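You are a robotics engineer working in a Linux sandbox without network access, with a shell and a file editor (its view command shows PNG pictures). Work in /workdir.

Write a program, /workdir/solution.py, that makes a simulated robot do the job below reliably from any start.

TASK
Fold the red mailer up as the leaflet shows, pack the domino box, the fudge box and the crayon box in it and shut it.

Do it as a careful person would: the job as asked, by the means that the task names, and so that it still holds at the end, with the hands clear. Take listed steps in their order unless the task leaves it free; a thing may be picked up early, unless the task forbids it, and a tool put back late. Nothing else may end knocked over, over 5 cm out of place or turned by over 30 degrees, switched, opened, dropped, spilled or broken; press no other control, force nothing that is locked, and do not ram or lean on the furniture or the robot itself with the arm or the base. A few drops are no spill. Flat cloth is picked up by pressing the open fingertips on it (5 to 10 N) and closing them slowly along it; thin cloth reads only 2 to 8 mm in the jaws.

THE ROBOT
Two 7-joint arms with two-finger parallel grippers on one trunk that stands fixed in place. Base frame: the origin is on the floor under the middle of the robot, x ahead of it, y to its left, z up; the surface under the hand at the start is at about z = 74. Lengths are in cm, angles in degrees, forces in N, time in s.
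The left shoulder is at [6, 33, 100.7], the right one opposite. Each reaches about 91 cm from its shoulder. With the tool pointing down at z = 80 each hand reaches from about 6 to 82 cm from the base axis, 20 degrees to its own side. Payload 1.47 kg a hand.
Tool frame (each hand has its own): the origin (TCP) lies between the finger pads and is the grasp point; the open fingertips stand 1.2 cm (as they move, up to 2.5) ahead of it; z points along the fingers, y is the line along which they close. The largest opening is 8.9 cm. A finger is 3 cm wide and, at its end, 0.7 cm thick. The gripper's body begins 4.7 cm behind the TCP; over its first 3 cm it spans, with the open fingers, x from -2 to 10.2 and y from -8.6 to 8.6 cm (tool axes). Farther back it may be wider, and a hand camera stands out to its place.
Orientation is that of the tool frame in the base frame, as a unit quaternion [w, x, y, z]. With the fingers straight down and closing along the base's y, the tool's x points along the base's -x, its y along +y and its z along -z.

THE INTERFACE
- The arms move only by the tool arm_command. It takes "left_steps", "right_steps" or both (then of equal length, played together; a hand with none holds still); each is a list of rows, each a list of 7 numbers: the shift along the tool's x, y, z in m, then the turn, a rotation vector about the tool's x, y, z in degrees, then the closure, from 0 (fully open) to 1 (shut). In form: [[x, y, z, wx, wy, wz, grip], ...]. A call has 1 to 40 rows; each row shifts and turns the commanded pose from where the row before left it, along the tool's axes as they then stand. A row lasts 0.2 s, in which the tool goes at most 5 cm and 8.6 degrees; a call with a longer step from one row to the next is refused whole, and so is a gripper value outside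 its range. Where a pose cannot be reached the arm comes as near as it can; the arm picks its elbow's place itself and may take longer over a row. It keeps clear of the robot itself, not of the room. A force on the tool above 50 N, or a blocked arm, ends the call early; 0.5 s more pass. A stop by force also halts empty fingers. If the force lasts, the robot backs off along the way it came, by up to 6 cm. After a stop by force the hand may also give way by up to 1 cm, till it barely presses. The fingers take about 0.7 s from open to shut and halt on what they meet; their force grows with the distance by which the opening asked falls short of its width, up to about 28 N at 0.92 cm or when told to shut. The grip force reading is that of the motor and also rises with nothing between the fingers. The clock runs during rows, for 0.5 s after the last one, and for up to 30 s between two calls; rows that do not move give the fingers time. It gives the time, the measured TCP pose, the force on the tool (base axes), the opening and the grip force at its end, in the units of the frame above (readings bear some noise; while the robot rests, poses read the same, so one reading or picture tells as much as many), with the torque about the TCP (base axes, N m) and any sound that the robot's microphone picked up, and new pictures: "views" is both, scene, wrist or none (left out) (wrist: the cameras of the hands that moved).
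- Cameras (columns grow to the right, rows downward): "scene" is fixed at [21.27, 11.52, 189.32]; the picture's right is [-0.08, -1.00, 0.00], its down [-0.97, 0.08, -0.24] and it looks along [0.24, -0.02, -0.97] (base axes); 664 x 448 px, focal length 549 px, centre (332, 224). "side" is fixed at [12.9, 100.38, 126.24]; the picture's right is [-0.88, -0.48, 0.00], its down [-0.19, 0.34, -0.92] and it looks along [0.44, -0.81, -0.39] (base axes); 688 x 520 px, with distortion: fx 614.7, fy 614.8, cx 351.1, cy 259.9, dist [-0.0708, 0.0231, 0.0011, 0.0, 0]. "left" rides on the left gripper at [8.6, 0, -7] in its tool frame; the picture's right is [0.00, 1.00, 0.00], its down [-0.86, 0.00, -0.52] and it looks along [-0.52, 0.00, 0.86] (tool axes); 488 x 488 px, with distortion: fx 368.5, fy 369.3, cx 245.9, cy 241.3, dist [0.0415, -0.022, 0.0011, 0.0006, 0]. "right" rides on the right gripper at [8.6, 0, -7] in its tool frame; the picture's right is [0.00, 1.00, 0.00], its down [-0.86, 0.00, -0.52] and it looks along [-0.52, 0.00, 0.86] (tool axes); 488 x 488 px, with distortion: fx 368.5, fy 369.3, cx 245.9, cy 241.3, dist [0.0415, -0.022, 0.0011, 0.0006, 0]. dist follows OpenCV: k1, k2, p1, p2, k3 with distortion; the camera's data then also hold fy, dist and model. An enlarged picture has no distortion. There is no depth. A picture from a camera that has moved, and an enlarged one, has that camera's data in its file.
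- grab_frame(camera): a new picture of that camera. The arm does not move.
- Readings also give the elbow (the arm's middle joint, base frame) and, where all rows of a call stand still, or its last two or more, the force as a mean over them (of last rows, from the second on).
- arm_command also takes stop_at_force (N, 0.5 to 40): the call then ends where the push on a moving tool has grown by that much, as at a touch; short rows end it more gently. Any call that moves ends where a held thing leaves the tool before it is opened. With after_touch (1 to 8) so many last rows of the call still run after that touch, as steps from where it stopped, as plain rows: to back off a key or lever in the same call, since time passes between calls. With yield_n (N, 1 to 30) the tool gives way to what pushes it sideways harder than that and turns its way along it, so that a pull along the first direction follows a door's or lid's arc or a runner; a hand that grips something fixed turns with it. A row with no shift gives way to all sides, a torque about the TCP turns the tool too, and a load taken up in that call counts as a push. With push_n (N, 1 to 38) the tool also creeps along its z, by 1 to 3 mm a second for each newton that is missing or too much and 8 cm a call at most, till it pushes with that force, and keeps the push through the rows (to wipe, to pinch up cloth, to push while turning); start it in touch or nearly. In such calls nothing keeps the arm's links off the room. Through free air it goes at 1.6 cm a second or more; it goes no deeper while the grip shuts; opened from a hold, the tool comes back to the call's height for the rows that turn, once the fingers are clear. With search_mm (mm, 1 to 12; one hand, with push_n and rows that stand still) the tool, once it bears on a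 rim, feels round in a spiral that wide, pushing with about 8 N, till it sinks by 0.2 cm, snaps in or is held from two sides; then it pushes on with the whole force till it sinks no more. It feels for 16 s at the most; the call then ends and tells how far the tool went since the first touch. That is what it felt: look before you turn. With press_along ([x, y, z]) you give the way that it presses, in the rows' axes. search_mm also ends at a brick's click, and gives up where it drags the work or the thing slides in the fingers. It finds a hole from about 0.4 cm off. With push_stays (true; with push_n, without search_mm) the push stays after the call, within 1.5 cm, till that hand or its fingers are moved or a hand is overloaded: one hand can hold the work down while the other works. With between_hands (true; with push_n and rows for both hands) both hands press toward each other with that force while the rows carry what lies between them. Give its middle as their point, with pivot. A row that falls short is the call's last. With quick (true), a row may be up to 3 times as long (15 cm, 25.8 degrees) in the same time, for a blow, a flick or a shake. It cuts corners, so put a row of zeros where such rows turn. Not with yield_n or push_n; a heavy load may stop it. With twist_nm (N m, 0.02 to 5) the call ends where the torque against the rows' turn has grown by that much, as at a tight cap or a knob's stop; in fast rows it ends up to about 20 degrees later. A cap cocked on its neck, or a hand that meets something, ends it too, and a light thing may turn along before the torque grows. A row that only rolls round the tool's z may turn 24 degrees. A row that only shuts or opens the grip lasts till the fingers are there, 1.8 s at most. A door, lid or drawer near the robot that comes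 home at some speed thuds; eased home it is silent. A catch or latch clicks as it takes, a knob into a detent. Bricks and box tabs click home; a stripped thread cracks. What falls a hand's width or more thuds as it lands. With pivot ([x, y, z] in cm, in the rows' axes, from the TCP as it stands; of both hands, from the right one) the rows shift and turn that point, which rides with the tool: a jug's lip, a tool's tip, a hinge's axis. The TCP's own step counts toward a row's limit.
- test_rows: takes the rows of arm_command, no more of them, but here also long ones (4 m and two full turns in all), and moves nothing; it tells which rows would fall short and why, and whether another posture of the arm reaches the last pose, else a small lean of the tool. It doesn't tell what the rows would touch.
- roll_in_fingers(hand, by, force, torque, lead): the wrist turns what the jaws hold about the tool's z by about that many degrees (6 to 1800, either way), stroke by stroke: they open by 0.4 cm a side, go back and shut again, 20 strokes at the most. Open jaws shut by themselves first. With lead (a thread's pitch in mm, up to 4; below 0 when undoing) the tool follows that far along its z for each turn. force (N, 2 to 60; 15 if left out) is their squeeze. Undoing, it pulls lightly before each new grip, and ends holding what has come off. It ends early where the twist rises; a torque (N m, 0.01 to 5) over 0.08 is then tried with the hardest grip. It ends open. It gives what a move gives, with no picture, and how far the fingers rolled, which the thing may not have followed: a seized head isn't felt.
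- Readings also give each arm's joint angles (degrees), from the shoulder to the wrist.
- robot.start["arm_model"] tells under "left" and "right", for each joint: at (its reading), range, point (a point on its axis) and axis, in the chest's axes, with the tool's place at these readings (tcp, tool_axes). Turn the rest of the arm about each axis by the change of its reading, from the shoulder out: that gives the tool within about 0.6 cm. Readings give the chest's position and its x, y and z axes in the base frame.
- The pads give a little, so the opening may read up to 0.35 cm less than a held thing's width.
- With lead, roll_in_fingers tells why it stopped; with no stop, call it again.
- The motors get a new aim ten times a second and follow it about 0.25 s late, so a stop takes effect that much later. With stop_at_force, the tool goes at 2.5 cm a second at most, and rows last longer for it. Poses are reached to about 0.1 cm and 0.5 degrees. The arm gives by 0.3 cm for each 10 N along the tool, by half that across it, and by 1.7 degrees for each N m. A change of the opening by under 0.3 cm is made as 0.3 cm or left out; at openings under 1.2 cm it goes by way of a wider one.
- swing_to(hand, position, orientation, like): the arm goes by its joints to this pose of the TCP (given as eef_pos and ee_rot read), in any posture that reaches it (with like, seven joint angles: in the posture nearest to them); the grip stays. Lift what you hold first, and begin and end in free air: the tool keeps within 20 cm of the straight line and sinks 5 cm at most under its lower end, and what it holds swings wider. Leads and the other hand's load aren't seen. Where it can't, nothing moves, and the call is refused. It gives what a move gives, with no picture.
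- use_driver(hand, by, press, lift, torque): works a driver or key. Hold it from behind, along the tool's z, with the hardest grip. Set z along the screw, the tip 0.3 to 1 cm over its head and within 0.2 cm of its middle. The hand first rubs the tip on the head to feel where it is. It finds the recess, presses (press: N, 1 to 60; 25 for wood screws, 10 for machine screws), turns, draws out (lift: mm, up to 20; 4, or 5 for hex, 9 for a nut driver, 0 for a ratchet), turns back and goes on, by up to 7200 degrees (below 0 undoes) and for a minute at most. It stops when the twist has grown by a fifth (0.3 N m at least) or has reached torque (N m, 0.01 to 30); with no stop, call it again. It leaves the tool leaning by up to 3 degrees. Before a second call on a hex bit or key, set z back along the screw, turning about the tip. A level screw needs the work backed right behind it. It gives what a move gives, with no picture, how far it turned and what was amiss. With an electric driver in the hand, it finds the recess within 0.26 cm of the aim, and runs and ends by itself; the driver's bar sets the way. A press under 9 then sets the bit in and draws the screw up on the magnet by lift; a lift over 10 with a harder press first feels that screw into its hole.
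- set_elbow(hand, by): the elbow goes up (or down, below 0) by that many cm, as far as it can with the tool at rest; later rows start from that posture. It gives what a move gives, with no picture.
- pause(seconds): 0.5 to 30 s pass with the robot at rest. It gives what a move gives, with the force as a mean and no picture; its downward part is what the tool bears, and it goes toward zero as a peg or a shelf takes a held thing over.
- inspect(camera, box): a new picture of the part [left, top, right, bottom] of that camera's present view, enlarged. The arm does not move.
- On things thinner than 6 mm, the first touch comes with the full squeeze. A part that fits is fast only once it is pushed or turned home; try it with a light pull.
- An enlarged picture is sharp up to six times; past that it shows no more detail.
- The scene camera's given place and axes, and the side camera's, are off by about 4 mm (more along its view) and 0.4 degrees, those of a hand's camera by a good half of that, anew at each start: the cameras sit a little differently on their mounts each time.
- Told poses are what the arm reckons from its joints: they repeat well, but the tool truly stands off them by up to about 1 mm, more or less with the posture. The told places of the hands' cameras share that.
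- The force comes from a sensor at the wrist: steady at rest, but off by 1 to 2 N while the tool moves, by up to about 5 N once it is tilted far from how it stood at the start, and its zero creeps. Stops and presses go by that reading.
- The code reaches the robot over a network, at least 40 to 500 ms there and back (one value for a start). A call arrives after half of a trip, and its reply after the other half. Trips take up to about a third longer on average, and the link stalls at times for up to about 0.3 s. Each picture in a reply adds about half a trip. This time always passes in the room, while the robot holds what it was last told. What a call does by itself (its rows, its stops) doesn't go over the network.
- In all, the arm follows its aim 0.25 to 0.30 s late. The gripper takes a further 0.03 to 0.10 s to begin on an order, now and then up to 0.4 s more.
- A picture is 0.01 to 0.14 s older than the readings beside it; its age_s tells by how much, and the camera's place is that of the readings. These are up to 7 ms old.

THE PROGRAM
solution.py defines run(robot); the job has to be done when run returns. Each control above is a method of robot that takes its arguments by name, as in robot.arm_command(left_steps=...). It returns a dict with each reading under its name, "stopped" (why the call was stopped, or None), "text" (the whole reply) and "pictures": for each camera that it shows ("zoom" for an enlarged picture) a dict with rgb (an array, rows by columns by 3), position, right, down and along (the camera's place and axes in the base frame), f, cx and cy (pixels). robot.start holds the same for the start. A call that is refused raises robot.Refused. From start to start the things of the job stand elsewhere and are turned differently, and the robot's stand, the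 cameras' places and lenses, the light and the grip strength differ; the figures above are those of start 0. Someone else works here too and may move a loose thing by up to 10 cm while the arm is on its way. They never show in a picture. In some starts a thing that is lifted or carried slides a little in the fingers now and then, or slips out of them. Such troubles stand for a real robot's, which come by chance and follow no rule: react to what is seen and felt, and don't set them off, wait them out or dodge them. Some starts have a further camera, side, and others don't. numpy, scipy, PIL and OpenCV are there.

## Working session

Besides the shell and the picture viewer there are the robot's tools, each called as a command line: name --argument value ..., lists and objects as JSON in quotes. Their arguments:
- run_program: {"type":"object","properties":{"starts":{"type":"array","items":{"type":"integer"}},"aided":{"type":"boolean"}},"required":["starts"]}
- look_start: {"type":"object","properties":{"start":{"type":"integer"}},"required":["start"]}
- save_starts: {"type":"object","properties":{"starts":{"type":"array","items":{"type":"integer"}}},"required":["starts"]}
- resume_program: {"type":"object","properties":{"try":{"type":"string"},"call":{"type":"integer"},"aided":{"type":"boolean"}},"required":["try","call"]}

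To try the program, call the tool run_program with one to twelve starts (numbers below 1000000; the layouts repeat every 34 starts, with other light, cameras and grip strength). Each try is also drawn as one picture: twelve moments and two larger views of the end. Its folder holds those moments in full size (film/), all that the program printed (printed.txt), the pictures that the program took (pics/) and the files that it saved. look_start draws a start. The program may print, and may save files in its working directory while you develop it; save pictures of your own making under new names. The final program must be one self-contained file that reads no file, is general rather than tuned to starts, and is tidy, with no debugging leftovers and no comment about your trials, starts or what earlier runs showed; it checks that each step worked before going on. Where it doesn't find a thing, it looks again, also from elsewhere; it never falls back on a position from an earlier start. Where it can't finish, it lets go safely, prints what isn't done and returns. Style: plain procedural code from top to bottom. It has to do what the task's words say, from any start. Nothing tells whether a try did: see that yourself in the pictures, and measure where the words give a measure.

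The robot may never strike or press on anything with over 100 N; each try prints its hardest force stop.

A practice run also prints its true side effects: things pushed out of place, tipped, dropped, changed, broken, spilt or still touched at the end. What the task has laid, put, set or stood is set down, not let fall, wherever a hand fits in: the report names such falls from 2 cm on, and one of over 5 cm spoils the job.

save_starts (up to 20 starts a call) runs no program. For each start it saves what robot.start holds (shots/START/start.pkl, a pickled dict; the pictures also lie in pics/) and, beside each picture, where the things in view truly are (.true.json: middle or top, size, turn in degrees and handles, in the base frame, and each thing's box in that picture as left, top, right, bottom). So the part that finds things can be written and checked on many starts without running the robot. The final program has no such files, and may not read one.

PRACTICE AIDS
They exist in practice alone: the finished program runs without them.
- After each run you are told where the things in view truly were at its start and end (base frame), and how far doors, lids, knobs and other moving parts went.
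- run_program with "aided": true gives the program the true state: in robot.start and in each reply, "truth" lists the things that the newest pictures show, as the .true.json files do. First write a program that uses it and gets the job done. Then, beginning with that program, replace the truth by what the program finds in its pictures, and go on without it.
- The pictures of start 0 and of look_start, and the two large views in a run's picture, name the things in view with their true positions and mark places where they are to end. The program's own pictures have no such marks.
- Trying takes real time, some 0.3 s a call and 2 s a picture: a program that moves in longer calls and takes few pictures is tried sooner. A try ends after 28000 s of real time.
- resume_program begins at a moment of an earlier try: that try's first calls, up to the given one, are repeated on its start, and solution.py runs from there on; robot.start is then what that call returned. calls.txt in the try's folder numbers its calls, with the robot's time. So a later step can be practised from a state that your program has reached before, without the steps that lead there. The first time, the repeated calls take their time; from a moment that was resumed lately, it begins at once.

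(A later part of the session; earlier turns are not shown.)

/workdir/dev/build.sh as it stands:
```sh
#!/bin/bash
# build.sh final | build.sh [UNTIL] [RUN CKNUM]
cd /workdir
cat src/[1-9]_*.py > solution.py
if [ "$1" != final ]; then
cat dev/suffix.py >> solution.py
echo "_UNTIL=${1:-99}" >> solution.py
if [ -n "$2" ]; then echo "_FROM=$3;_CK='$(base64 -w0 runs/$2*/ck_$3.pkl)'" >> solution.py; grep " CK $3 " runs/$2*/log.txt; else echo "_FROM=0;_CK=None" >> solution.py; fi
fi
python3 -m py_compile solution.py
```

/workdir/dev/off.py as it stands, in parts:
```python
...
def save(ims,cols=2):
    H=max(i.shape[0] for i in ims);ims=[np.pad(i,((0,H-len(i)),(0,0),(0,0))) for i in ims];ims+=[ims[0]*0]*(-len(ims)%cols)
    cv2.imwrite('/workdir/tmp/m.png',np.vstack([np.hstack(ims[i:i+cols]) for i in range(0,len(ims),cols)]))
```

run_program --starts '[1061,1062,1067,1068,1069,1075,1076,1078,1080,1081,1083,1087]'

```text
start 1061: the program ran to its end; ended at 829 s after 339 calls; force stops 0; side effects: none; picture: runs/081_start1061/film.png
truly, at the start (base frame, cm): red mailer middle [57.7, -11.7, 74.1], turned -112.0 degrees; domino box middle [55.5, -48.9, 74.8], turned 85.0 degrees; red mailer inside top [58.1, -11.9, 74.3], turned -112.0 degrees; fudge box middle [75.5, 19.8, 74.8], turned -169.0 degrees; crayon box middle [64.3, -38.1, 74.8], turned 85.0 degrees; red mailer left front ear middle [53.5, 1.0, 74.1], turned to -0.0 degrees (shut 90.0, open 0.0); red mailer right front ear middle [45.9, -18.1, 74.1], turned to -0.0 degrees (shut 90.0, open 0.0); red mailer right inner wall middle [50.3, -30.2, 74.1], turned to 0.0 degrees (shut 90.0, open 0.0); red mailer right wall top middle [51.8, -26.6, 74.1], turned to 0.0 degrees (shut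 90.0, open 0.0); red mailer front wall middle [49.6, -8.5, 74.1], turned to -0.0 degrees (shut 90.0, open 0.0); red mailer right outer wall middle [53.2, -22.9, 74.1], turned to -0.0 degrees (shut 90.0, open 0.0); red mailer left outer wall middle [62.1, -0.6, 74.1], turned to -0.0 degrees (shut 90.0, open 0.0); red mailer left wall top middle [63.6, 3.1, 74.1], turned to 0.0 degrees (shut 90.0, open 0.0); red mailer left inner wall middle [65.1, 6.7, 74.1], turned to 0.0 degrees (shut 90.0, open 0.0); red mailer right back ear middle [61.9, -24.5, 74.1], turned to 0.0 degrees (shut 90.0, open 0.0)
truly, at the end (base frame, cm): red mailer middle [48.8, -0.7, 74.1], turned -86.0 degrees; domino box middle [48.6, -0.5, 75.1], turned 94.0 degrees; red mailer inside top [49.2, -0.7, 74.3], turned -86.0 degrees; fudge box middle [48.8, -0.8, 76.7], turned 94.0 degrees; crayon box middle [48.7, -0.6, 78.3], turned 94.0 degrees
truly, parts that move: red mailer left front ear turns from 90 (shut) to 0 (open) degrees: -0 at the start, -0.5 to 172 on the way, 89.5 at the end; red mailer right front ear turns from 90 (shut) to 0 (open) degrees: -0 at the start, -0.6 to 172 on the way, 89.5 at the end; red mailer right inner wall turns from 90 (shut) to 0 (open) degrees: 0 at the start, 0 to 110.6 on the way, 89 at the end; red mailer right wall top turns from 90 (shut) to 0 (open) degrees: 0 at the start, 0 to 98.9 on the way, 90.4 at the end; red mailer front wall turns from 90 (shut) to 0 (open) degrees: -0 at the start, -0.1 to 89.9 on the way, 89.4 at the end; red mailer right outer wall turns from 90 (shut) to 0 (open) degrees: -0 at the start, -0 to 90.3 on the way, 89.6 at the end; red mailer left outer wall turns from 90 (shut) to 0 (open) degrees: -0 at the start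, -0.2 to 90.4 on the way, 89.6 at the end; red mailer left wall top turns from 90 (shut) to 0 (open) degrees: 0 at the start, 0 to 99.1 on the way, 92.9 at the end
The mailer is folded, packed and shut.

start 1062: the program ran to its end; ended at 433 s after 174 calls; force stops 1, the hardest at 59 N; side effects: none; picture: runs/081_start1062/film.png
truly, at the start (base frame, cm): red mailer middle [50.3, 11.3, 74.1], turned -127.0 degrees; domino box middle [40.3, -27.3, 74.8], turned -20.0 degrees; red mailer inside top [50.6, 11.0, 74.3], turned -127.0 degrees; fudge box middle [46.4, 42.7, 74.8], turned 2.0 degrees; crayon box middle [63.4, -20.0, 74.8], turned 34.0 degrees; red mailer front wall middle [43.3, 16.6, 74.1], turned to -0.0 degrees (shut 90.0, open 0.0); red mailer right inner wall middle [38.2, -4.5, 74.1], turned to 0.0 degrees (shut 90.0, open 0.0); red mailer left front ear middle [49.6, 24.7, 74.1], turned to -0.0 degrees (shut 90.0, open 0.0); red mailer right wall top middle [40.6, -1.4, 74.1], turned to 0.0 degrees (shut 90.0, open 0.0); red mailer right back ear middle [50.9, -2.1, 74.1], turned to 0.0 degrees (shut 90.0, open 0.0); red mailer right lid wing middle [58.1, -7.1, 74.1], turned to 0.0 degrees (shut 90.0, open 0.0); red mailer right outer wall middle [43.0, 1.7, 74.1], turned to -0.0 degrees (shut 90.0, open 0.0); red mailer right front ear middle [37.2, 8.4, 74.1], turned to -0.0 degrees (shut 90.0, open 0.0); red mailer left outer wall middle [57.5, 20.8, 74.1], turned to -0.0 degrees (shut 90.0, open 0.0); red mailer left wall top middle [60.0, 24.0, 74.1], turned to 0.0 degrees (shut 90.0, open 0.0); red mailer left inner wall middle [62.3, 27.1, 74.1], turned to 0.0 degrees (shut 90.0, open 0.0)
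truly, at the end (base frame, cm): red mailer middle [47.7, 1.9, 74.1], turned -92.0 degrees; domino box middle [38.0, -39.7, 74.8], turned 90.0 degrees; red mailer inside top [48.1, 1.9, 74.3], turned -92.0 degrees; fudge box middle [46.4, 42.7, 74.8], turned 2.0 degrees; crayon box middle [50.1, -40.0, 74.8], turned 0.0 degrees
truly, parts that move: red mailer front wall turns from 90 (shut) to 0 (open) degrees: -0 at the start, -0 to 91 on the way, 67.6 at the end; red mailer right inner wall turns from 90 (shut) to 0 (open) degrees: 0 at the start, 0 to 28.9 on the way, 13.6 at the end; red mailer left front ear turns from 90 (shut) to 0 (open) degrees: -0 at the start, -0.6 to 172 on the way, 89.9 at the end; red mailer right wall top turns from 90 (shut) to 0 (open) degrees: 0 at the start, 0 to 87.4 on the way, 44.1 at the end; red mailer right back ear turns from 90 (shut) to 0 (open) degrees: 0 at the start, -1.2 to 164.4 on the way, 84.9 at the end; red mailer right lid wing turns from 90 (shut) to 0 (open) degrees: 0 at the start, 0 to 0.4 on the way, 0.3 at the end; red mailer right outer wall turns from 90 (shut) to 0 (open) degrees: -0 at the start, -0 to 72.5 on the way, 38.5 at the end; red mailer right front ear turns from 90 (shut) to 0 (open) degrees: -0 at the start, -0.6 to 172 on the way, 91.3 at the end
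Trouble while closing the right wall: stopped in row 7 (right hand): the force on the tool passed its limit at 59 N (the readings are from after the stop); the commanded pose is now the measured one.
Not done: closing the right wall, closing the left wall, folding the lid's wings, folding the tuck flap, packing the domino box, packing the fudge box, packing the crayon box, steadying the mailer, shutting the lid

start 1067: the program ran to its end; ended at 789 s after 342 calls; force stops 0; side effects: none; picture: runs/081_start1067/film.png
truly, at the start (base frame, cm): red mailer middle [56.1, 0.2, 74.1], turned -109.0 degrees; domino box middle [55.6, -29.8, 74.8], turned -137.0 degrees; red mailer inside top [56.5, 0.0, 74.3], turned -109.0 degrees; fudge box middle [79.4, 24.9, 74.8], turned 32.0 degrees; crayon box middle [80.9, -35.3, 74.8], turned 108.0 degrees; red mailer left front ear middle [51.3, 12.7, 74.1], turned to -0.0 degrees (shut 90.0, open 0.0); red mailer front wall middle [47.8, 3.1, 74.1], turned to -0.0 degrees (shut 90.0, open 0.0); red mailer left outer wall middle [60.0, 11.5, 74.1], turned to -0.0 degrees (shut 90.0, open 0.0); red mailer right front ear middle [44.5, -6.7, 74.1], turned to -0.0 degrees (shut 90.0, open 0.0); red mailer left wall top middle [61.4, 15.3, 74.1], turned to 0.0 degrees (shut 90.0, open 0.0); red mailer left inner wall middle [62.6, 18.9, 74.1], turned to 0.0 degrees (shut 90.0, open 0.0); red mailer right outer wall middle [52.1, -11.2, 74.1], turned to -0.0 degrees (shut 90.0, open 0.0); red mailer left back ear middle [67.6, 7.0, 74.1], turned to 0.0 degrees (shut 90.0, open 0.0); red mailer back wall middle [64.4, -2.7, 74.1], turned to -0.0 degrees (shut 90.0, open 0.0); red mailer right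 wall top middle [50.8, -14.9, 74.1], turned to 0.0 degrees (shut 90.0, open 0.0); red mailer right inner wall middle [49.5, -18.6, 74.1], turned to 0.0 degrees (shut 90.0, open 0.0)
truly, at the end (base frame, cm): red mailer middle [53.0, -1.4, 74.1], turned -85.0 degrees; domino box middle [52.8, -1.4, 75.1], turned -85.0 degrees; red mailer inside top [53.4, -1.3, 74.3], turned -85.0 degrees; fudge box middle [52.9, -1.7, 76.7], turned -84.0 degrees; crayon box middle [53.0, -1.6, 78.3], turned -85.0 degrees
truly, parts that move: red mailer left front ear turns from 90 (shut) to 0 (open) degrees: -0 at the start, -0.4 to 172 on the way, 89.5 at the end; red mailer front wall turns from 90 (shut) to 0 (open) degrees: -0 at the start, -0 to 90.4 on the way, 89.3 at the end; red mailer left outer wall turns from 90 (shut) to 0 (open) degrees: -0 at the start, -0 to 90.3 on the way, 89.6 at the end; red mailer right front ear turns from 90 (shut) to 0 (open) degrees: -0 at the start, -0.4 to 172 on the way, 89.5 at the end; red mailer left wall top turns from 90 (shut) to 0 (open) degrees: 0 at the start, 0 to 99 on the way, 89.6 at the end; red mailer left inner wall turns from 90 (shut) to 0 (open) degrees: 0 at the start, 0 to 99.2 on the way, 89.9 at the end; red mailer right outer wall turns from 90 (shut) to 0 (open) degrees: -0 at the start, -0 to 90.3 on the way, 89.6 at the end; red mailer left back ear turns from 90 (shut) to 0 (open) degrees: 0 at the start, -1.3 to 168.2 on the way, 89.5 at the end
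The mailer is folded, packed and shut.

start 1068: the program ran to its end; ended at 522 s after 254 calls; force stops 0; side effects: none; picture: runs/081_start1068/film.png
truly, at the start (base frame, cm): red mailer middle [56.9, 15.1, 74.1], turned -86.0 degrees; domino box middle [53.3, -19.6, 74.8], turned -50.0 degrees; red mailer inside top [57.3, 15.1, 74.3], turned -86.0 degrees; fudge box middle [69.5, 33.0, 74.8], turned 17.0 degrees; crayon box middle [77.7, -13.9, 74.8], turned 155.0 degrees; red mailer right inner wall middle [58.3, -4.8, 74.1], turned to 0.0 degrees (shut 90.0, open 0.0); red mailer right wall top middle [58.0, -0.9, 74.1], turned to 0.0 degrees (shut 90.0, open 0.0); red mailer right front ear middle [49.0, 4.2, 74.1], turned to -0.0 degrees (shut 90.0, open 0.0); red mailer right outer wall middle [57.7, 3.1, 74.1], turned to -0.0 degrees (shut 90.0, open 0.0); red mailer left front ear middle [47.6, 24.7, 74.1], turned to -0.0 degrees (shut 90.0, open 0.0); red mailer front wall middle [48.2, 14.5, 74.1], turned to 0.0 degrees (shut 90.0, open 0.0); red mailer right back ear middle [66.2, 5.4, 74.1], turned to 0.0 degrees (shut 90.0, open 0.0); red mailer left outer wall middle [56.1, 27.0, 74.1], turned to -0.0 degrees (shut 90.0, open 0.0); red mailer left wall top middle [55.8, 31.0, 74.1], turned to 0.0 degrees (shut 90.0, open 0.0); red mailer left inner wall middle [55.5, 34.9, 74.1], turned to 0.0 degrees (shut 90.0, open 0.0); red mailer right lid wing middle [74.9, 6.4, 74.1], turned to 0.0 degrees (shut 90.0, open 0.0)
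truly, at the end (base frame, cm): red mailer middle [48.3, -0.1, 74.1], turned -89.0 degrees; domino box middle [53.0, -38.5, 74.8], turned 90.0 degrees; red mailer inside top [48.7, -0.1, 74.3], turned -89.0 degrees; fudge box middle [49.7, 43.5, 74.8], turned 0.0 degrees; crayon box middle [63.4, -40.0, 74.8], turned -90.0 degrees
truly, parts that move: red mailer right inner wall turns from 90 (shut) to 0 (open) degrees: 0 at the start, 0 to 120.1 on the way, 71.9 at the end; red mailer right wall top turns from 90 (shut) to 0 (open) degrees: 0 at the start, 0 to 72.5 on the way, 39.9 at the end; red mailer right front ear turns from 90 (shut) to 0 (open) degrees: -0 at the start, -0.6 to 172 on the way, 89.1 at the end; red mailer right outer wall turns from 90 (shut) to 0 (open) degrees: -0 at the start, -0 to 90.4 on the way, 50.7 at the end; red mailer left front ear turns from 90 (shut) to 0 (open) degrees: -0 at the start, -0.6 to 172 on the way, 89.7 at the end; red mailer front wall turns from 90 (shut) to 0 (open) degrees: 0 at the start, 0 to 90.1 on the way, 67.5 at the end; red mailer right back ear turns from 90 (shut) to 0 (open) degrees: 0 at the start, -1 to 167.6 on the way, 85.7 at the end; red mailer left outer wall turns from 90 (shut) to 0 (open) degrees: -0 at the start, -0.1 to 2.5 on the way, 0.3 at the end
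Trouble while closing the right wall: the right wall's tab doesn't click home.
Not done: closing the right wall, closing the left wall, folding the lid's wings, folding the tuck flap, packing the domino box, packing the fudge box, packing the crayon box, steadying the mailer, shutting the lid

start 1069: the program ran to its end; ended at 822 s after 324 calls; force stops 0; side effects: none; picture: runs/081_start1069/film.png
truly, at the start (base frame, cm): red mailer middle [52.6, 2.1, 74.1], turned -29.0 degrees; domino box middle [38.2, -16.3, 74.8], turned 74.0 degrees; red mailer inside top [52.8, 2.4, 74.3], turned -29.0 degrees; fudge box middle [41.4, 55.0, 74.8], turned 73.0 degrees; crayon box middle [60.8, -27.4, 74.8], turned -121.0 degrees; red mailer front wall middle [48.4, -5.6, 74.1], turned to 0.0 degrees (shut 90.0, open 0.0); red mailer right front ear middle [57.4, -10.5, 74.1], turned to -0.0 degrees (shut 90.0, open 0.0); red mailer left front ear middle [39.5, -0.5, 74.1], turned to -0.0 degrees (shut 90.0, open 0.0); red mailer left back ear middle [47.8, 14.6, 74.1], turned to 0.0 degrees (shut 90.0, open 0.0); red mailer left lid wing middle [52.4, 22.0, 74.1], turned to 0.0 degrees (shut 90.0, open 0.0); red mailer left inner wall middle [35.3, 11.7, 74.1], turned to 0.0 degrees (shut 90.0, open 0.0); red mailer left wall top middle [38.7, 9.8, 74.1], turned to 0.0 degrees (shut 90.0, open 0.0); red mailer left outer wall middle [42.1, 7.9, 74.1], turned to -0.0 degrees (shut 90.0, open 0.0); red mailer right outer wall middle [63.1, -3.8, 74.1], turned to -0.0 degrees (shut 90.0, open 0.0); red mailer back wall middle [56.9, 9.8, 74.1], turned to -0.0 degrees (shut 90.0, open 0.0); red mailer lid middle [61.1, 17.3, 74.1], turned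 to -0.0 degrees (shut 90.0, open 0.0)
truly, at the end (base frame, cm): red mailer middle [47.1, -0.5, 74.1], turned -90.0 degrees; domino box middle [46.6, -0.3, 75.1], turned 90.0 degrees; red mailer inside top [47.5, -0.5, 74.3], turned -90.0 degrees; fudge box middle [46.8, -0.4, 76.7], turned 90.0 degrees; crayon box middle [46.9, -0.1, 78.3], turned -90.0 degrees
truly, parts that move: red mailer front wall turns from 90 (shut) to 0 (open) degrees: 0 at the start, 0 to 90.6 on the way, 89.4 at the end; red mailer right front ear turns from 90 (shut) to 0 (open) degrees: -0 at the start, -0.4 to 172 on the way, 89.5 at the end; red mailer left front ear turns from 90 (shut) to 0 (open) degrees: -0 at the start, -0.4 to 172 on the way, 89.5 at the end; red mailer left back ear turns from 90 (shut) to 0 (open) degrees: 0 at the start, -1.2 to 165.6 on the way, 89.5 at the end; red mailer left lid wing turns from 90 (shut) to 0 (open) degrees: 0 at the start, 0 to 172 on the way, 95.1 at the end; red mailer left inner wall turns from 90 (shut) to 0 (open) degrees: 0 at the start, -0.2 to 110.7 on the way, 90.5 at the end; red mailer left wall top turns from 90 (shut) to 0 (open) degrees: 0 at the start, 0 to 99.2 on the way, 88.9 at the end; red mailer left outer wall turns from 90 (shut) to 0 (open) degrees: -0 at the start, -0.7 to 90.3 on the way, 89.6 at the end
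The mailer is folded, packed and shut.

start 1075: the program ran to its end; ended at 790 s after 343 calls; force stops 0; side effects: none; picture: runs/081_start1075/film.png
truly, at the start (base frame, cm): red mailer middle [63.8, 18.9, 74.1], turned 179.0 degrees; domino box middle [44.3, -15.4, 74.8], turned -47.0 degrees; red mailer inside top [63.8, 18.5, 74.3], turned 179.0 degrees; fudge box middle [65.7, 45.0, 74.8], turned -3.0 degrees; crayon box middle [68.4, -24.0, 74.8], turned -154.0 degrees; red mailer right inner wall middle [43.9, 19.2, 74.1], turned to 0.0 degrees (shut 90.0, open 0.0); red mailer right wall top middle [47.8, 19.2, 74.1], turned to 0.0 degrees (shut 90.0, open 0.0); red mailer right outer wall middle [51.8, 19.1, 74.1], turned to -0.0 degrees (shut 90.0, open 0.0); red mailer right lid wing middle [53.7, 1.7, 74.1], turned to 0.0 degrees (shut 90.0, open 0.0); red mailer right front ear middle [53.7, 27.7, 74.1], turned to -0.0 degrees (shut 90.0, open 0.0); red mailer right back ear middle [53.4, 10.4, 74.1], turned to 0.0 degrees (shut 90.0, open 0.0); red mailer tuck flap middle [63.4, -6.8, 74.1], turned to -0.0 degrees (shut 90.0, open 0.0); red mailer lid middle [63.6, 1.5, 74.1], turned to -0.0 degrees (shut 90.0, open 0.0); red mailer front wall middle [63.9, 27.7, 74.1], turned to 0.0 degrees (shut 90.0, open 0.0); red mailer back wall middle [63.7, 10.1, 74.1], turned to -0.0 degrees (shut 90.0, open 0.0)
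truly, at the end (base frame, cm): red mailer middle [48.1, -1.6, 74.1], turned -90.0 degrees; domino box middle [47.9, -1.7, 75.1], turned 90.0 degrees; red mailer inside top [48.5, -1.6, 74.3], turned -90.0 degrees; fudge box middle [48.0, -1.5, 76.7], turned -91.0 degrees; crayon box middle [48.1, -1.7, 78.3], turned -90.0 degrees
truly, parts that move: red mailer right inner wall turns from 90 (shut) to 0 (open) degrees: 0 at the start, 0 to 110 on the way, 88.1 at the end; red mailer right wall top turns from 90 (shut) to 0 (open) degrees: 0 at the start, 0 to 99 on the way, 91.3 at the end; red mailer right outer wall turns from 90 (shut) to 0 (open) degrees: -0 at the start, -0 to 90.3 on the way, 89.6 at the end; red mailer right lid wing turns from 90 (shut) to 0 (open) degrees: 0 at the start, 0 to 172 on the way, 93.9 at the end; red mailer right front ear turns from 90 (shut) to 0 (open) degrees: -0 at the start, -0.5 to 172 on the way, 89.5 at the end; red mailer right back ear turns from 90 (shut) to 0 (open) degrees: 0 at the start, -1.1 to 163.9 on the way, 89.5 at the end; red mailer tuck flap turns from 90 (shut) to 0 (open) degrees: -0 at the start, -0.1 to 121.4 on the way, 88.7 at the end; red mailer lid turns from 90 (shut) to 0 (open) degrees: -0 at the start, -80.1 to 91 on the way, 91 at the end
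The mailer is folded, packed and shut.

start 1076: the program ran to its end; ended at 863 s after 412 calls; force stops 0; side effects: none; picture: runs/081_start1076/film.png
truly, at the start (base frame, cm): red mailer middle [46.1, 8.5, 74.1], turned 65.0 degrees; domino box middle [51.7, -21.9, 74.8], turned -55.0 degrees; red mailer inside top [45.7, 8.7, 74.3], turned 65.0 degrees; fudge box middle [53.8, 44.6, 74.8], turned -141.0 degrees; crayon box middle [68.7, -16.4, 74.8], turned 29.0 degrees; red mailer right back ear middle [42.5, 21.5, 74.1], turned to 0.0 degrees (shut 90.0, open 0.0); red mailer right wall top middle [52.7, 23.1, 74.1], turned to 0.0 degrees (shut 90.0, open 0.0); red mailer right inner wall middle [54.3, 26.6, 74.1], turned to 0.0 degrees (shut 90.0, open 0.0); red mailer right outer wall middle [51.1, 19.4, 74.1], turned to -0.0 degrees (shut 90.0, open 0.0); red mailer right lid wing middle [34.4, 24.7, 74.1], turned to 0.0 degrees (shut 90.0, open 0.0); red mailer right front ear middle [58.2, 14.3, 74.1], turned to -0.0 degrees (shut 90.0, open 0.0); red mailer back wall middle [38.1, 12.2, 74.1], turned to -0.0 degrees (shut 90.0, open 0.0); red mailer left inner wall middle [37.8, -9.6, 74.1], turned to 0.0 degrees (shut 90.0, open 0.0); red mailer left wall top middle [39.4, -6.0, 74.1], turned to 0.0 degrees (shut 90.0, open 0.0); red mailer lid middle [30.2, 15.8, 74.1], turned to -0.0 degrees (shut 90.0, open 0.0); red mailer left outer wall middle [41.1, -2.4, 74.1], turned to -0.0 degrees (shut 90.0, open 0.0)
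truly, at the end (base frame, cm): red mailer middle [49.7, -0.9, 74.1], turned -86.0 degrees; domino box middle [49.9, -0.9, 75.1], turned 94.0 degrees; red mailer inside top [50.1, -0.8, 74.3], turned -86.0 degrees; fudge box middle [50.0, -0.6, 76.7], turned 94.0 degrees; crayon box middle [50.0, -0.9, 78.3], turned 94.0 degrees
truly, parts that move: red mailer right back ear turns from 90 (shut) to 0 (open) degrees: 0 at the start, -1 to 166.9 on the way, 89.5 at the end; red mailer right wall top turns from 90 (shut) to 0 (open) degrees: 0 at the start, 0 to 98.7 on the way, 89.9 at the end; red mailer right inner wall turns from 90 (shut) to 0 (open) degrees: 0 at the start, 0 to 110.4 on the way, 89.5 at the end; red mailer right outer wall turns from 90 (shut) to 0 (open) degrees: -0 at the start, -0.1 to 90.4 on the way, 89.6 at the end; red mailer right lid wing turns from 90 (shut) to 0 (open) degrees: 0 at the start, 0 to 172 on the way, 93.2 at the end; red mailer right front ear turns from 90 (shut) to 0 (open) degrees: -0 at the start, -0.3 to 172 on the way, 89.5 at the end; red mailer back wall turns from 90 (shut) to 0 (open) degrees: -0 at the start, -0 to 90.9 on the way, 90.9 at the end; red mailer left inner wall turns from 90 (shut) to 0 (open) degrees: 0 at the start, -0.1 to 109.9 on the way, 86.8 at the end
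The mailer is folded, packed and shut.

start 1078: the program ran to its end; ended at 817 s after 359 calls; force stops 0; side effects: none; picture: runs/081_start1078/film.png
truly, at the start (base frame, cm): red mailer middle [47.2, 7.1, 74.1], turned -61.0 degrees; domino box middle [56.7, -21.5, 74.8], turned -175.0 degrees; red mailer inside top [47.5, 7.3, 74.3], turned -61.0 degrees; fudge box middle [49.7, 47.5, 74.8], turned -47.0 degrees; crayon box middle [77.3, -5.9, 74.8], turned 115.0 degrees; red mailer left inner wall middle [37.6, 24.5, 74.1], turned to 0.0 degrees (shut 90.0, open 0.0); red mailer left wall top middle [39.5, 21.1, 74.1], turned to 0.0 degrees (shut 90.0, open 0.0); red mailer left back ear middle [49.8, 20.2, 74.1], turned to 0.0 degrees (shut 90.0, open 0.0); red mailer left outer wall middle [41.4, 17.6, 74.1], turned to -0.0 degrees (shut 90.0, open 0.0); red mailer left lid wing middle [57.6, 24.1, 74.1], turned to 0.0 degrees (shut 90.0, open 0.0); red mailer left front ear middle [34.6, 11.9, 74.1], turned to -0.0 degrees (shut 90.0, open 0.0); red mailer right front ear middle [44.5, -6.1, 74.1], turned to -0.0 degrees (shut 90.0, open 0.0); red mailer front wall middle [39.5, 2.9, 74.1], turned to -0.0 degrees (shut 90.0, open 0.0); red mailer back wall middle [54.9, 11.3, 74.1], turned to -0.0 degrees (shut 90.0, open 0.0); red mailer right outer wall middle [52.9, -3.5, 74.1], turned to -0.0 degrees (shut 90.0, open 0.0); red mailer lid middle [62.5, 15.4, 74.1], turned to -0.0 degrees (shut 90.0, open 0.0)
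truly, at the end (base frame, cm): red mailer middle [48.0, -1.2, 74.1], turned -90.0 degrees; domino box middle [48.0, -1.1, 75.1], turned -90.0 degrees; red mailer inside top [48.4, -1.2, 74.3], turned -90.0 degrees; fudge box middle [47.9, -1.2, 76.7], turned -90.0 degrees; crayon box middle [47.9, -1.3, 78.3], turned 90.0 degrees
truly, parts that move: red mailer left inner wall turns from 90 (shut) to 0 (open) degrees: 0 at the start, 0 to 99.4 on the way, 87.2 at the end; red mailer left wall top turns from 90 (shut) to 0 (open) degrees: 0 at the start, 0 to 99.3 on the way, 92.2 at the end; red mailer left back ear turns from 90 (shut) to 0 (open) degrees: 0 at the start, -1.1 to 164.6 on the way, 89.5 at the end; red mailer left outer wall turns from 90 (shut) to 0 (open) degrees: -0 at the start, -0.1 to 90.4 on the way, 89.6 at the end; red mailer left lid wing turns from 90 (shut) to 0 (open) degrees: 0 at the start, 0 to 172 on the way, 94.1 at the end; red mailer left front ear turns from 90 (shut) to 0 (open) degrees: -0 at the start, -0.3 to 172 on the way, 89.5 at the end; red mailer right front ear turns from 90 (shut) to 0 (open) degrees: -0 at the start, -0.4 to 172 on the way, 89.5 at the end; red mailer front wall turns from 90 (shut) to 0 (open) degrees: -0 at the start, -0 to 90.4 on the way, 89.3 at the end
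The mailer is folded, packed and shut.

start 1080: the program ran to its end; ended at 846 s after 371 calls; force stops 0; side effects: none; picture: runs/081_start1080/film.png
truly, at the start (base frame, cm): red mailer middle [54.4, -9.6, 74.1], turned 23.0 degrees; domino box middle [54.4, -29.4, 74.8], turned -156.0 degrees; red mailer inside top [54.3, -9.3, 74.3], turned 23.0 degrees; fudge box middle [66.7, 45.6, 74.8], turned -49.0 degrees; crayon box middle [82.5, -10.0, 74.8], turned 14.0 degrees; red mailer tuck flap middle [44.4, 14.0, 74.1], turned to -0.0 degrees (shut 90.0, open 0.0); red mailer right lid wing middle [56.8, 10.2, 74.1], turned to 0.0 degrees (shut 90.0, open 0.0); red mailer left front ear middle [48.4, -21.6, 74.1], turned to -0.0 degrees (shut 90.0, open 0.0); red mailer front wall middle [57.9, -17.7, 74.1], turned to -0.0 degrees (shut 90.0, open 0.0); red mailer lid middle [47.6, 6.4, 74.1], turned to -0.0 degrees (shut 90.0, open 0.0); red mailer right back ear middle [60.5, 2.4, 74.1], turned to 0.0 degrees (shut 90.0, open 0.0); red mailer left outer wall middle [43.4, -14.3, 74.1], turned to -0.0 degrees (shut 90.0, open 0.0); red mailer back wall middle [51.0, -1.5, 74.1], turned to -0.0 degrees (shut 90.0, open 0.0); red mailer right front ear middle [67.3, -13.6, 74.1], turned to -0.0 degrees (shut 90.0, open 0.0); red mailer left wall top middle [39.7, -15.9, 74.1], turned to -0.0 degrees (shut 90.0, open 0.0); red mailer left lid wing middle [38.6, 2.5, 74.1], turned to 0.0 degrees (shut 90.0, open 0.0)
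truly, at the end (base frame, cm): red mailer middle [48.3, -1.0, 74.1], turned -85.0 degrees; domino box middle [48.2, -1.2, 75.1], turned -85.0 degrees; red mailer inside top [48.7, -1.0, 74.3], turned -85.0 degrees; fudge box middle [48.3, -0.8, 76.7], turned -85.0 degrees; crayon box middle [48.4, -1.3, 78.3], turned 95.0 degrees
truly, parts that move: red mailer tuck flap turns from 90 (shut) to 0 (open) degrees: -0 at the start, -0 to 118.3 on the way, 88.7 at the end; red mailer right lid wing turns from 90 (shut) to 0 (open) degrees: 0 at the start, 0 to 172 on the way, 94.1 at the end; red mailer left front ear turns from 90 (shut) to 0 (open) degrees: -0 at the start, -0.5 to 172 on the way, 89.5 at the end; red mailer front wall turns from 90 (shut) to 0 (open) degrees: -0 at the start, -0 to 90.4 on the way, 89.3 at the end; red mailer lid turns from 90 (shut) to 0 (open) degrees: -0 at the start, -79.1 to 90.9 on the way, 90.9 at the end; red mailer right back ear turns from 90 (shut) to 0 (open) degrees: 0 at the start, -0.9 to 165.8 on the way, 89.5 at the end; red mailer left outer wall turns from 90 (shut) to 0 (open) degrees: -0 at the start, -0.1 to 90.3 on the way, 89.6 at the end; red mailer back wall turns from 90 (shut) to 0 (open) degrees: -0 at the start, -0 to 91 on the way, 91 at the end
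The mailer is folded, packed and shut.

start 1081: the program ran to its end; ended at 781 s after 358 calls; force stops 0; side effects: none; picture: runs/081_start1081/film.png
truly, at the start (base frame, cm): red mailer middle [55.9, 8.4, 74.1], turned -88.0 degrees; domino box middle [54.0, -32.3, 74.8], turned -5.0 degrees; red mailer inside top [56.3, 8.4, 74.3], turned -88.0 degrees; fudge box middle [66.6, 36.1, 74.8], turned -144.0 degrees; crayon box middle [71.4, -13.2, 74.8], turned -159.0 degrees; red mailer left front ear middle [46.9, 18.4, 74.1], turned to -0.0 degrees (shut 90.0, open 0.0); red mailer front wall middle [47.1, 8.1, 74.1], turned to 0.0 degrees (shut 90.0, open 0.0); red mailer right inner wall middle [56.4, -11.5, 74.1], turned to 0.0 degrees (shut 90.0, open 0.0); red mailer right front ear middle [47.5, -2.1, 74.1], turned to -0.0 degrees (shut 90.0, open 0.0); red mailer right wall top middle [56.3, -7.6, 74.1], turned to 0.0 degrees (shut 90.0, open 0.0); red mailer left outer wall middle [55.5, 20.4, 74.1], turned to -0.0 degrees (shut 90.0, open 0.0); red mailer left wall top middle [55.4, 24.4, 74.1], turned to 0.0 degrees (shut 90.0, open 0.0); red mailer right outer wall middle [56.2, -3.6, 74.1], turned to -0.0 degrees (shut 90.0, open 0.0); red mailer left inner wall middle [55.3, 28.3, 74.1], turned to 0.0 degrees (shut 90.0, open 0.0); red mailer left back ear middle [64.2, 18.9, 74.1], turned to 0.0 degrees (shut 90.0, open 0.0); red mailer back wall middle [64.7, 8.6, 74.1], turned to -0.0 degrees (shut 90.0, open 0.0)
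truly, at the end (base frame, cm): red mailer middle [49.3, -1.0, 74.1], turned -88.0 degrees; domino box middle [49.3, -1.1, 75.1], turned 92.0 degrees; red mailer inside top [49.7, -1.0, 74.3], turned -88.0 degrees; fudge box middle [49.3, -0.9, 76.7], turned 92.0 degrees; crayon box middle [49.5, -1.2, 78.3], turned -88.0 degrees
truly, parts that move: red mailer left front ear turns from 90 (shut) to 0 (open) degrees: -0 at the start, -0.2 to 172 on the way, 89.5 at the end; red mailer front wall turns from 90 (shut) to 0 (open) degrees: 0 at the start, 0 to 90.4 on the way, 89.3 at the end; red mailer right inner wall turns from 90 (shut) to 0 (open) degrees: 0 at the start, 0 to 101.8 on the way, 90.1 at the end; red mailer right front ear turns from 90 (shut) to 0 (open) degrees: -0 at the start, -0.3 to 172 on the way, 89.5 at the end; red mailer right wall top turns from 90 (shut) to 0 (open) degrees: 0 at the start, 0 to 98.9 on the way, 89.3 at the end; red mailer left outer wall turns from 90 (shut) to 0 (open) degrees: -0 at the start, -0 to 90.4 on the way, 89.6 at the end; red mailer left wall top turns from 90 (shut) to 0 (open) degrees: 0 at the start, 0 to 99.2 on the way, 92.6 at the end; red mailer right outer wall turns from 90 (shut) to 0 (open) degrees: -0 at the start, -0 to 90.3 on the way, 89.6 at the end
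The mailer is folded, packed and shut.

start 1083: the program ran to its end; ended at 757 s after 337 calls; force stops 0; side effects: none; picture: runs/081_start1083/film.png
truly, at the start (base frame, cm): red mailer middle [41.2, 9.7, 74.1], turned -128.0 degrees; domino box middle [54.8, -26.1, 74.8], turned 39.0 degrees; red mailer inside top [41.6, 9.4, 74.3], turned -128.0 degrees; fudge box middle [50.6, 44.1, 74.8], turned 14.0 degrees; crayon box middle [80.1, -17.1, 74.8], turned 100.0 degrees; red mailer right lid wing middle [48.9, -8.8, 74.1], turned to 0.0 degrees (shut 90.0, open 0.0); red mailer right back ear middle [41.8, -3.8, 74.1], turned to 0.0 degrees (shut 90.0, open 0.0); red mailer tuck flap middle [61.6, -6.1, 74.1], turned to -0.0 degrees (shut 90.0, open 0.0); red mailer lid middle [55.0, -1.0, 74.1], turned to -0.0 degrees (shut 90.0, open 0.0); red mailer back wall middle [48.2, 4.3, 74.1], turned to -0.0 degrees (shut 90.0, open 0.0); red mailer right wall top middle [31.4, -3.0, 74.1], turned to -0.0 degrees (shut 90.0, open 0.0); red mailer right inner wall middle [29.1, -6.0, 74.1], turned to -0.0 degrees (shut 90.0, open 0.0); red mailer right outer wall middle [33.9, 0.2, 74.1], turned to -0.0 degrees (shut 90.0, open 0.0); red mailer left front ear middle [40.7, 23.1, 74.1], turned to -0.0 degrees (shut 90.0, open 0.0); red mailer left outer wall middle [48.6, 19.1, 74.1], turned to -0.0 degrees (shut 90.0, open 0.0); red mailer front wall middle [34.3, 15.0, 74.1], turned to 0.0 degrees (shut 90.0, open 0.0)
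truly, at the end (base frame, cm): red mailer middle [48.2, -1.1, 74.1], turned -93.0 degrees; domino box middle [48.4, -0.8, 75.1], turned 86.0 degrees; red mailer inside top [48.6, -1.2, 74.3], turned -93.0 degrees; fudge box middle [48.4, -1.0, 76.7], turned -93.0 degrees; crayon box middle [48.2, -0.7, 78.3], turned 87.0 degrees
truly, parts that move: red mailer right lid wing turns from 90 (shut) to 0 (open) degrees: 0 at the start, 0 to 172 on the way, 94.3 at the end; red mailer right back ear turns from 90 (shut) to 0 (open) degrees: 0 at the start, -1.1 to 164.3 on the way, 89.5 at the end; red mailer tuck flap turns from 90 (shut) to 0 (open) degrees: -0 at the start, -0 to 120.2 on the way, 88.9 at the end; red mailer lid turns from 90 (shut) to 0 (open) degrees: -0 at the start, -79.1 to 90.9 on the way, 90.8 at the end; red mailer back wall turns from 90 (shut) to 0 (open) degrees: -0 at the start, -0 to 91 on the way, 91 at the end; red mailer right wall top turns from 90 (shut) to 0 (open) degrees: -0 at the start, -0 to 98.8 on the way, 91.9 at the end; red mailer right inner wall turns from 90 (shut) to 0 (open) degrees: -0 at the start, -0 to 109.4 on the way, 87.6 at the end; red mailer right outer wall turns from 90 (shut) to 0 (open) degrees: -0 at the start, -0.1 to 90.4 on the way, 89.6 at the end
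The mailer is folded, packed and shut.

start 1087: the program ran to its end; ended at 680 s after 310 calls; force stops 0; side effects: none; picture: runs/081_start1087/film.png
truly, at the start (base frame, cm): red mailer middle [57.4, 0.6, 74.1], turned -100.0 degrees; domino box middle [57.2, -42.0, 74.8], turned 13.0 degrees; red mailer inside top [57.8, 0.5, 74.3], turned -100.0 degrees; fudge box middle [55.8, 38.5, 74.8], turned 2.0 degrees; crayon box middle [39.4, -21.8, 74.8], turned -23.0 degrees; red mailer right inner wall middle [53.9, -19.0, 74.1], turned to 0.0 degrees (shut 90.0, open 0.0); red mailer right wall top middle [54.6, -15.2, 74.1], turned to 0.0 degrees (shut 90.0, open 0.0); red mailer right outer wall middle [55.3, -11.3, 74.1], turned to -0.0 degrees (shut 90.0, open 0.0); red mailer right back ear middle [64.1, -11.1, 74.1], turned to 0.0 degrees (shut 90.0, open 0.0); red mailer left front ear middle [50.7, 12.2, 74.1], turned to -0.0 degrees (shut 90.0, open 0.0); red mailer right front ear middle [47.1, -8.0, 74.1], turned to -0.0 degrees (shut 90.0, open 0.0); red mailer right lid wing middle [72.7, -12.2, 74.1], turned to 0.0 degrees (shut 90.0, open 0.0); red mailer left wall top middle [60.2, 16.3, 74.1], turned to 0.0 degrees (shut 90.0, open 0.0); red mailer front wall middle [48.8, 2.1, 74.1], turned to 0.0 degrees (shut 90.0, open 0.0); red mailer left outer wall middle [59.5, 12.4, 74.1], turned to -0.0 degrees (shut 90.0, open 0.0); red mailer left inner wall middle [60.9, 20.1, 74.1], turned to 0.0 degrees (shut 90.0, open 0.0)
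truly, at the end (base frame, cm): red mailer middle [48.0, -1.4, 74.1], turned -90.0 degrees; domino box middle [47.9, -1.4, 75.1], turned 90.0 degrees; red mailer inside top [48.4, -1.4, 74.3], turned -90.0 degrees; fudge box middle [48.0, -1.4, 76.7], turned -90.0 degrees; crayon box middle [48.0, -1.4, 78.3], turned 90.0 degrees
truly, parts that move: red mailer right inner wall turns from 90 (shut) to 0 (open) degrees: 0 at the start, 0 to 109.6 on the way, 89.9 at the end; red mailer right wall top turns from 90 (shut) to 0 (open) degrees: 0 at the start, 0 to 99 on the way, 89.5 at the end; red mailer right outer wall turns from 90 (shut) to 0 (open) degrees: -0 at the start, -0 to 90.2 on the way, 89.6 at the end; red mailer right back ear turns from 90 (shut) to 0 (open) degrees: 0 at the start, -0.9 to 163.1 on the way, 89.5 at the end; red mailer left front ear turns from 90 (shut) to 0 (open) degrees: -0 at the start, -0.5 to 172 on the way, 89.5 at the end; red mailer right front ear turns from 90 (shut) to 0 (open) degrees: -0 at the start, -0.5 to 172 on the way, 89.5 at the end; red mailer right lid wing turns from 90 (shut) to 0 (open) degrees: 0 at the start, 0 to 172 on the way, 93.2 at the end; red mailer left wall top turns from 90 (shut) to 0 (open) degrees: 0 at the start, 0 to 99 on the way, 89.3 at the end
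The mailer is folded, packed and shut.
```

```bash
cd /workdir; ls runs/081_start1062/pics/*.png | tail -7; ls runs/081_start1068/pics/*.png | tail -7; python3 - <<'E'
import glob
from PIL import Image,ImageDraw
W=400
M=Image.new('RGB',(W*4,W*2))
for r,s in enumerate((1062,1068)):
    ps=sorted(glob.glob('/workdir/runs/081_start%d/pics/*.png'%s))[-4:]
    for i,p in enumerate(ps):
        im=Image.open(p).convert('RGB').resize((W,W));ImageDraw.Draw(im).text((4,4),'%d '%s+p.split('/')[-1],fill=(255,255,0));M.paste(im,(W*i,W*r))
M.save('/workdir/tmp/a.png')
E
dev/build.sh 5
```

```text
runs/081_start1062/pics/134_zoom.png
runs/081_start1062/pics/144_zoom.png
runs/081_start1062/pics/154_zoom.png
runs/081_start1062/pics/165_zoom.png
runs/081_start1062/pics/173_zoom.png
runs/081_start1062/pics/181_zoom.png
runs/081_start1062/pics/198_zoom.png
runs/081_start1068/pics/181_zoom.png
runs/081_start1068/pics/191_zoom.png
runs/081_start1068/pics/200_zoom.png
runs/081_start1068/pics/212_zoom.png
runs/081_start1068/pics/220_zoom.png
runs/081_start1068/pics/228_zoom.png
runs/081_start1068/pics/245_zoom.png
```

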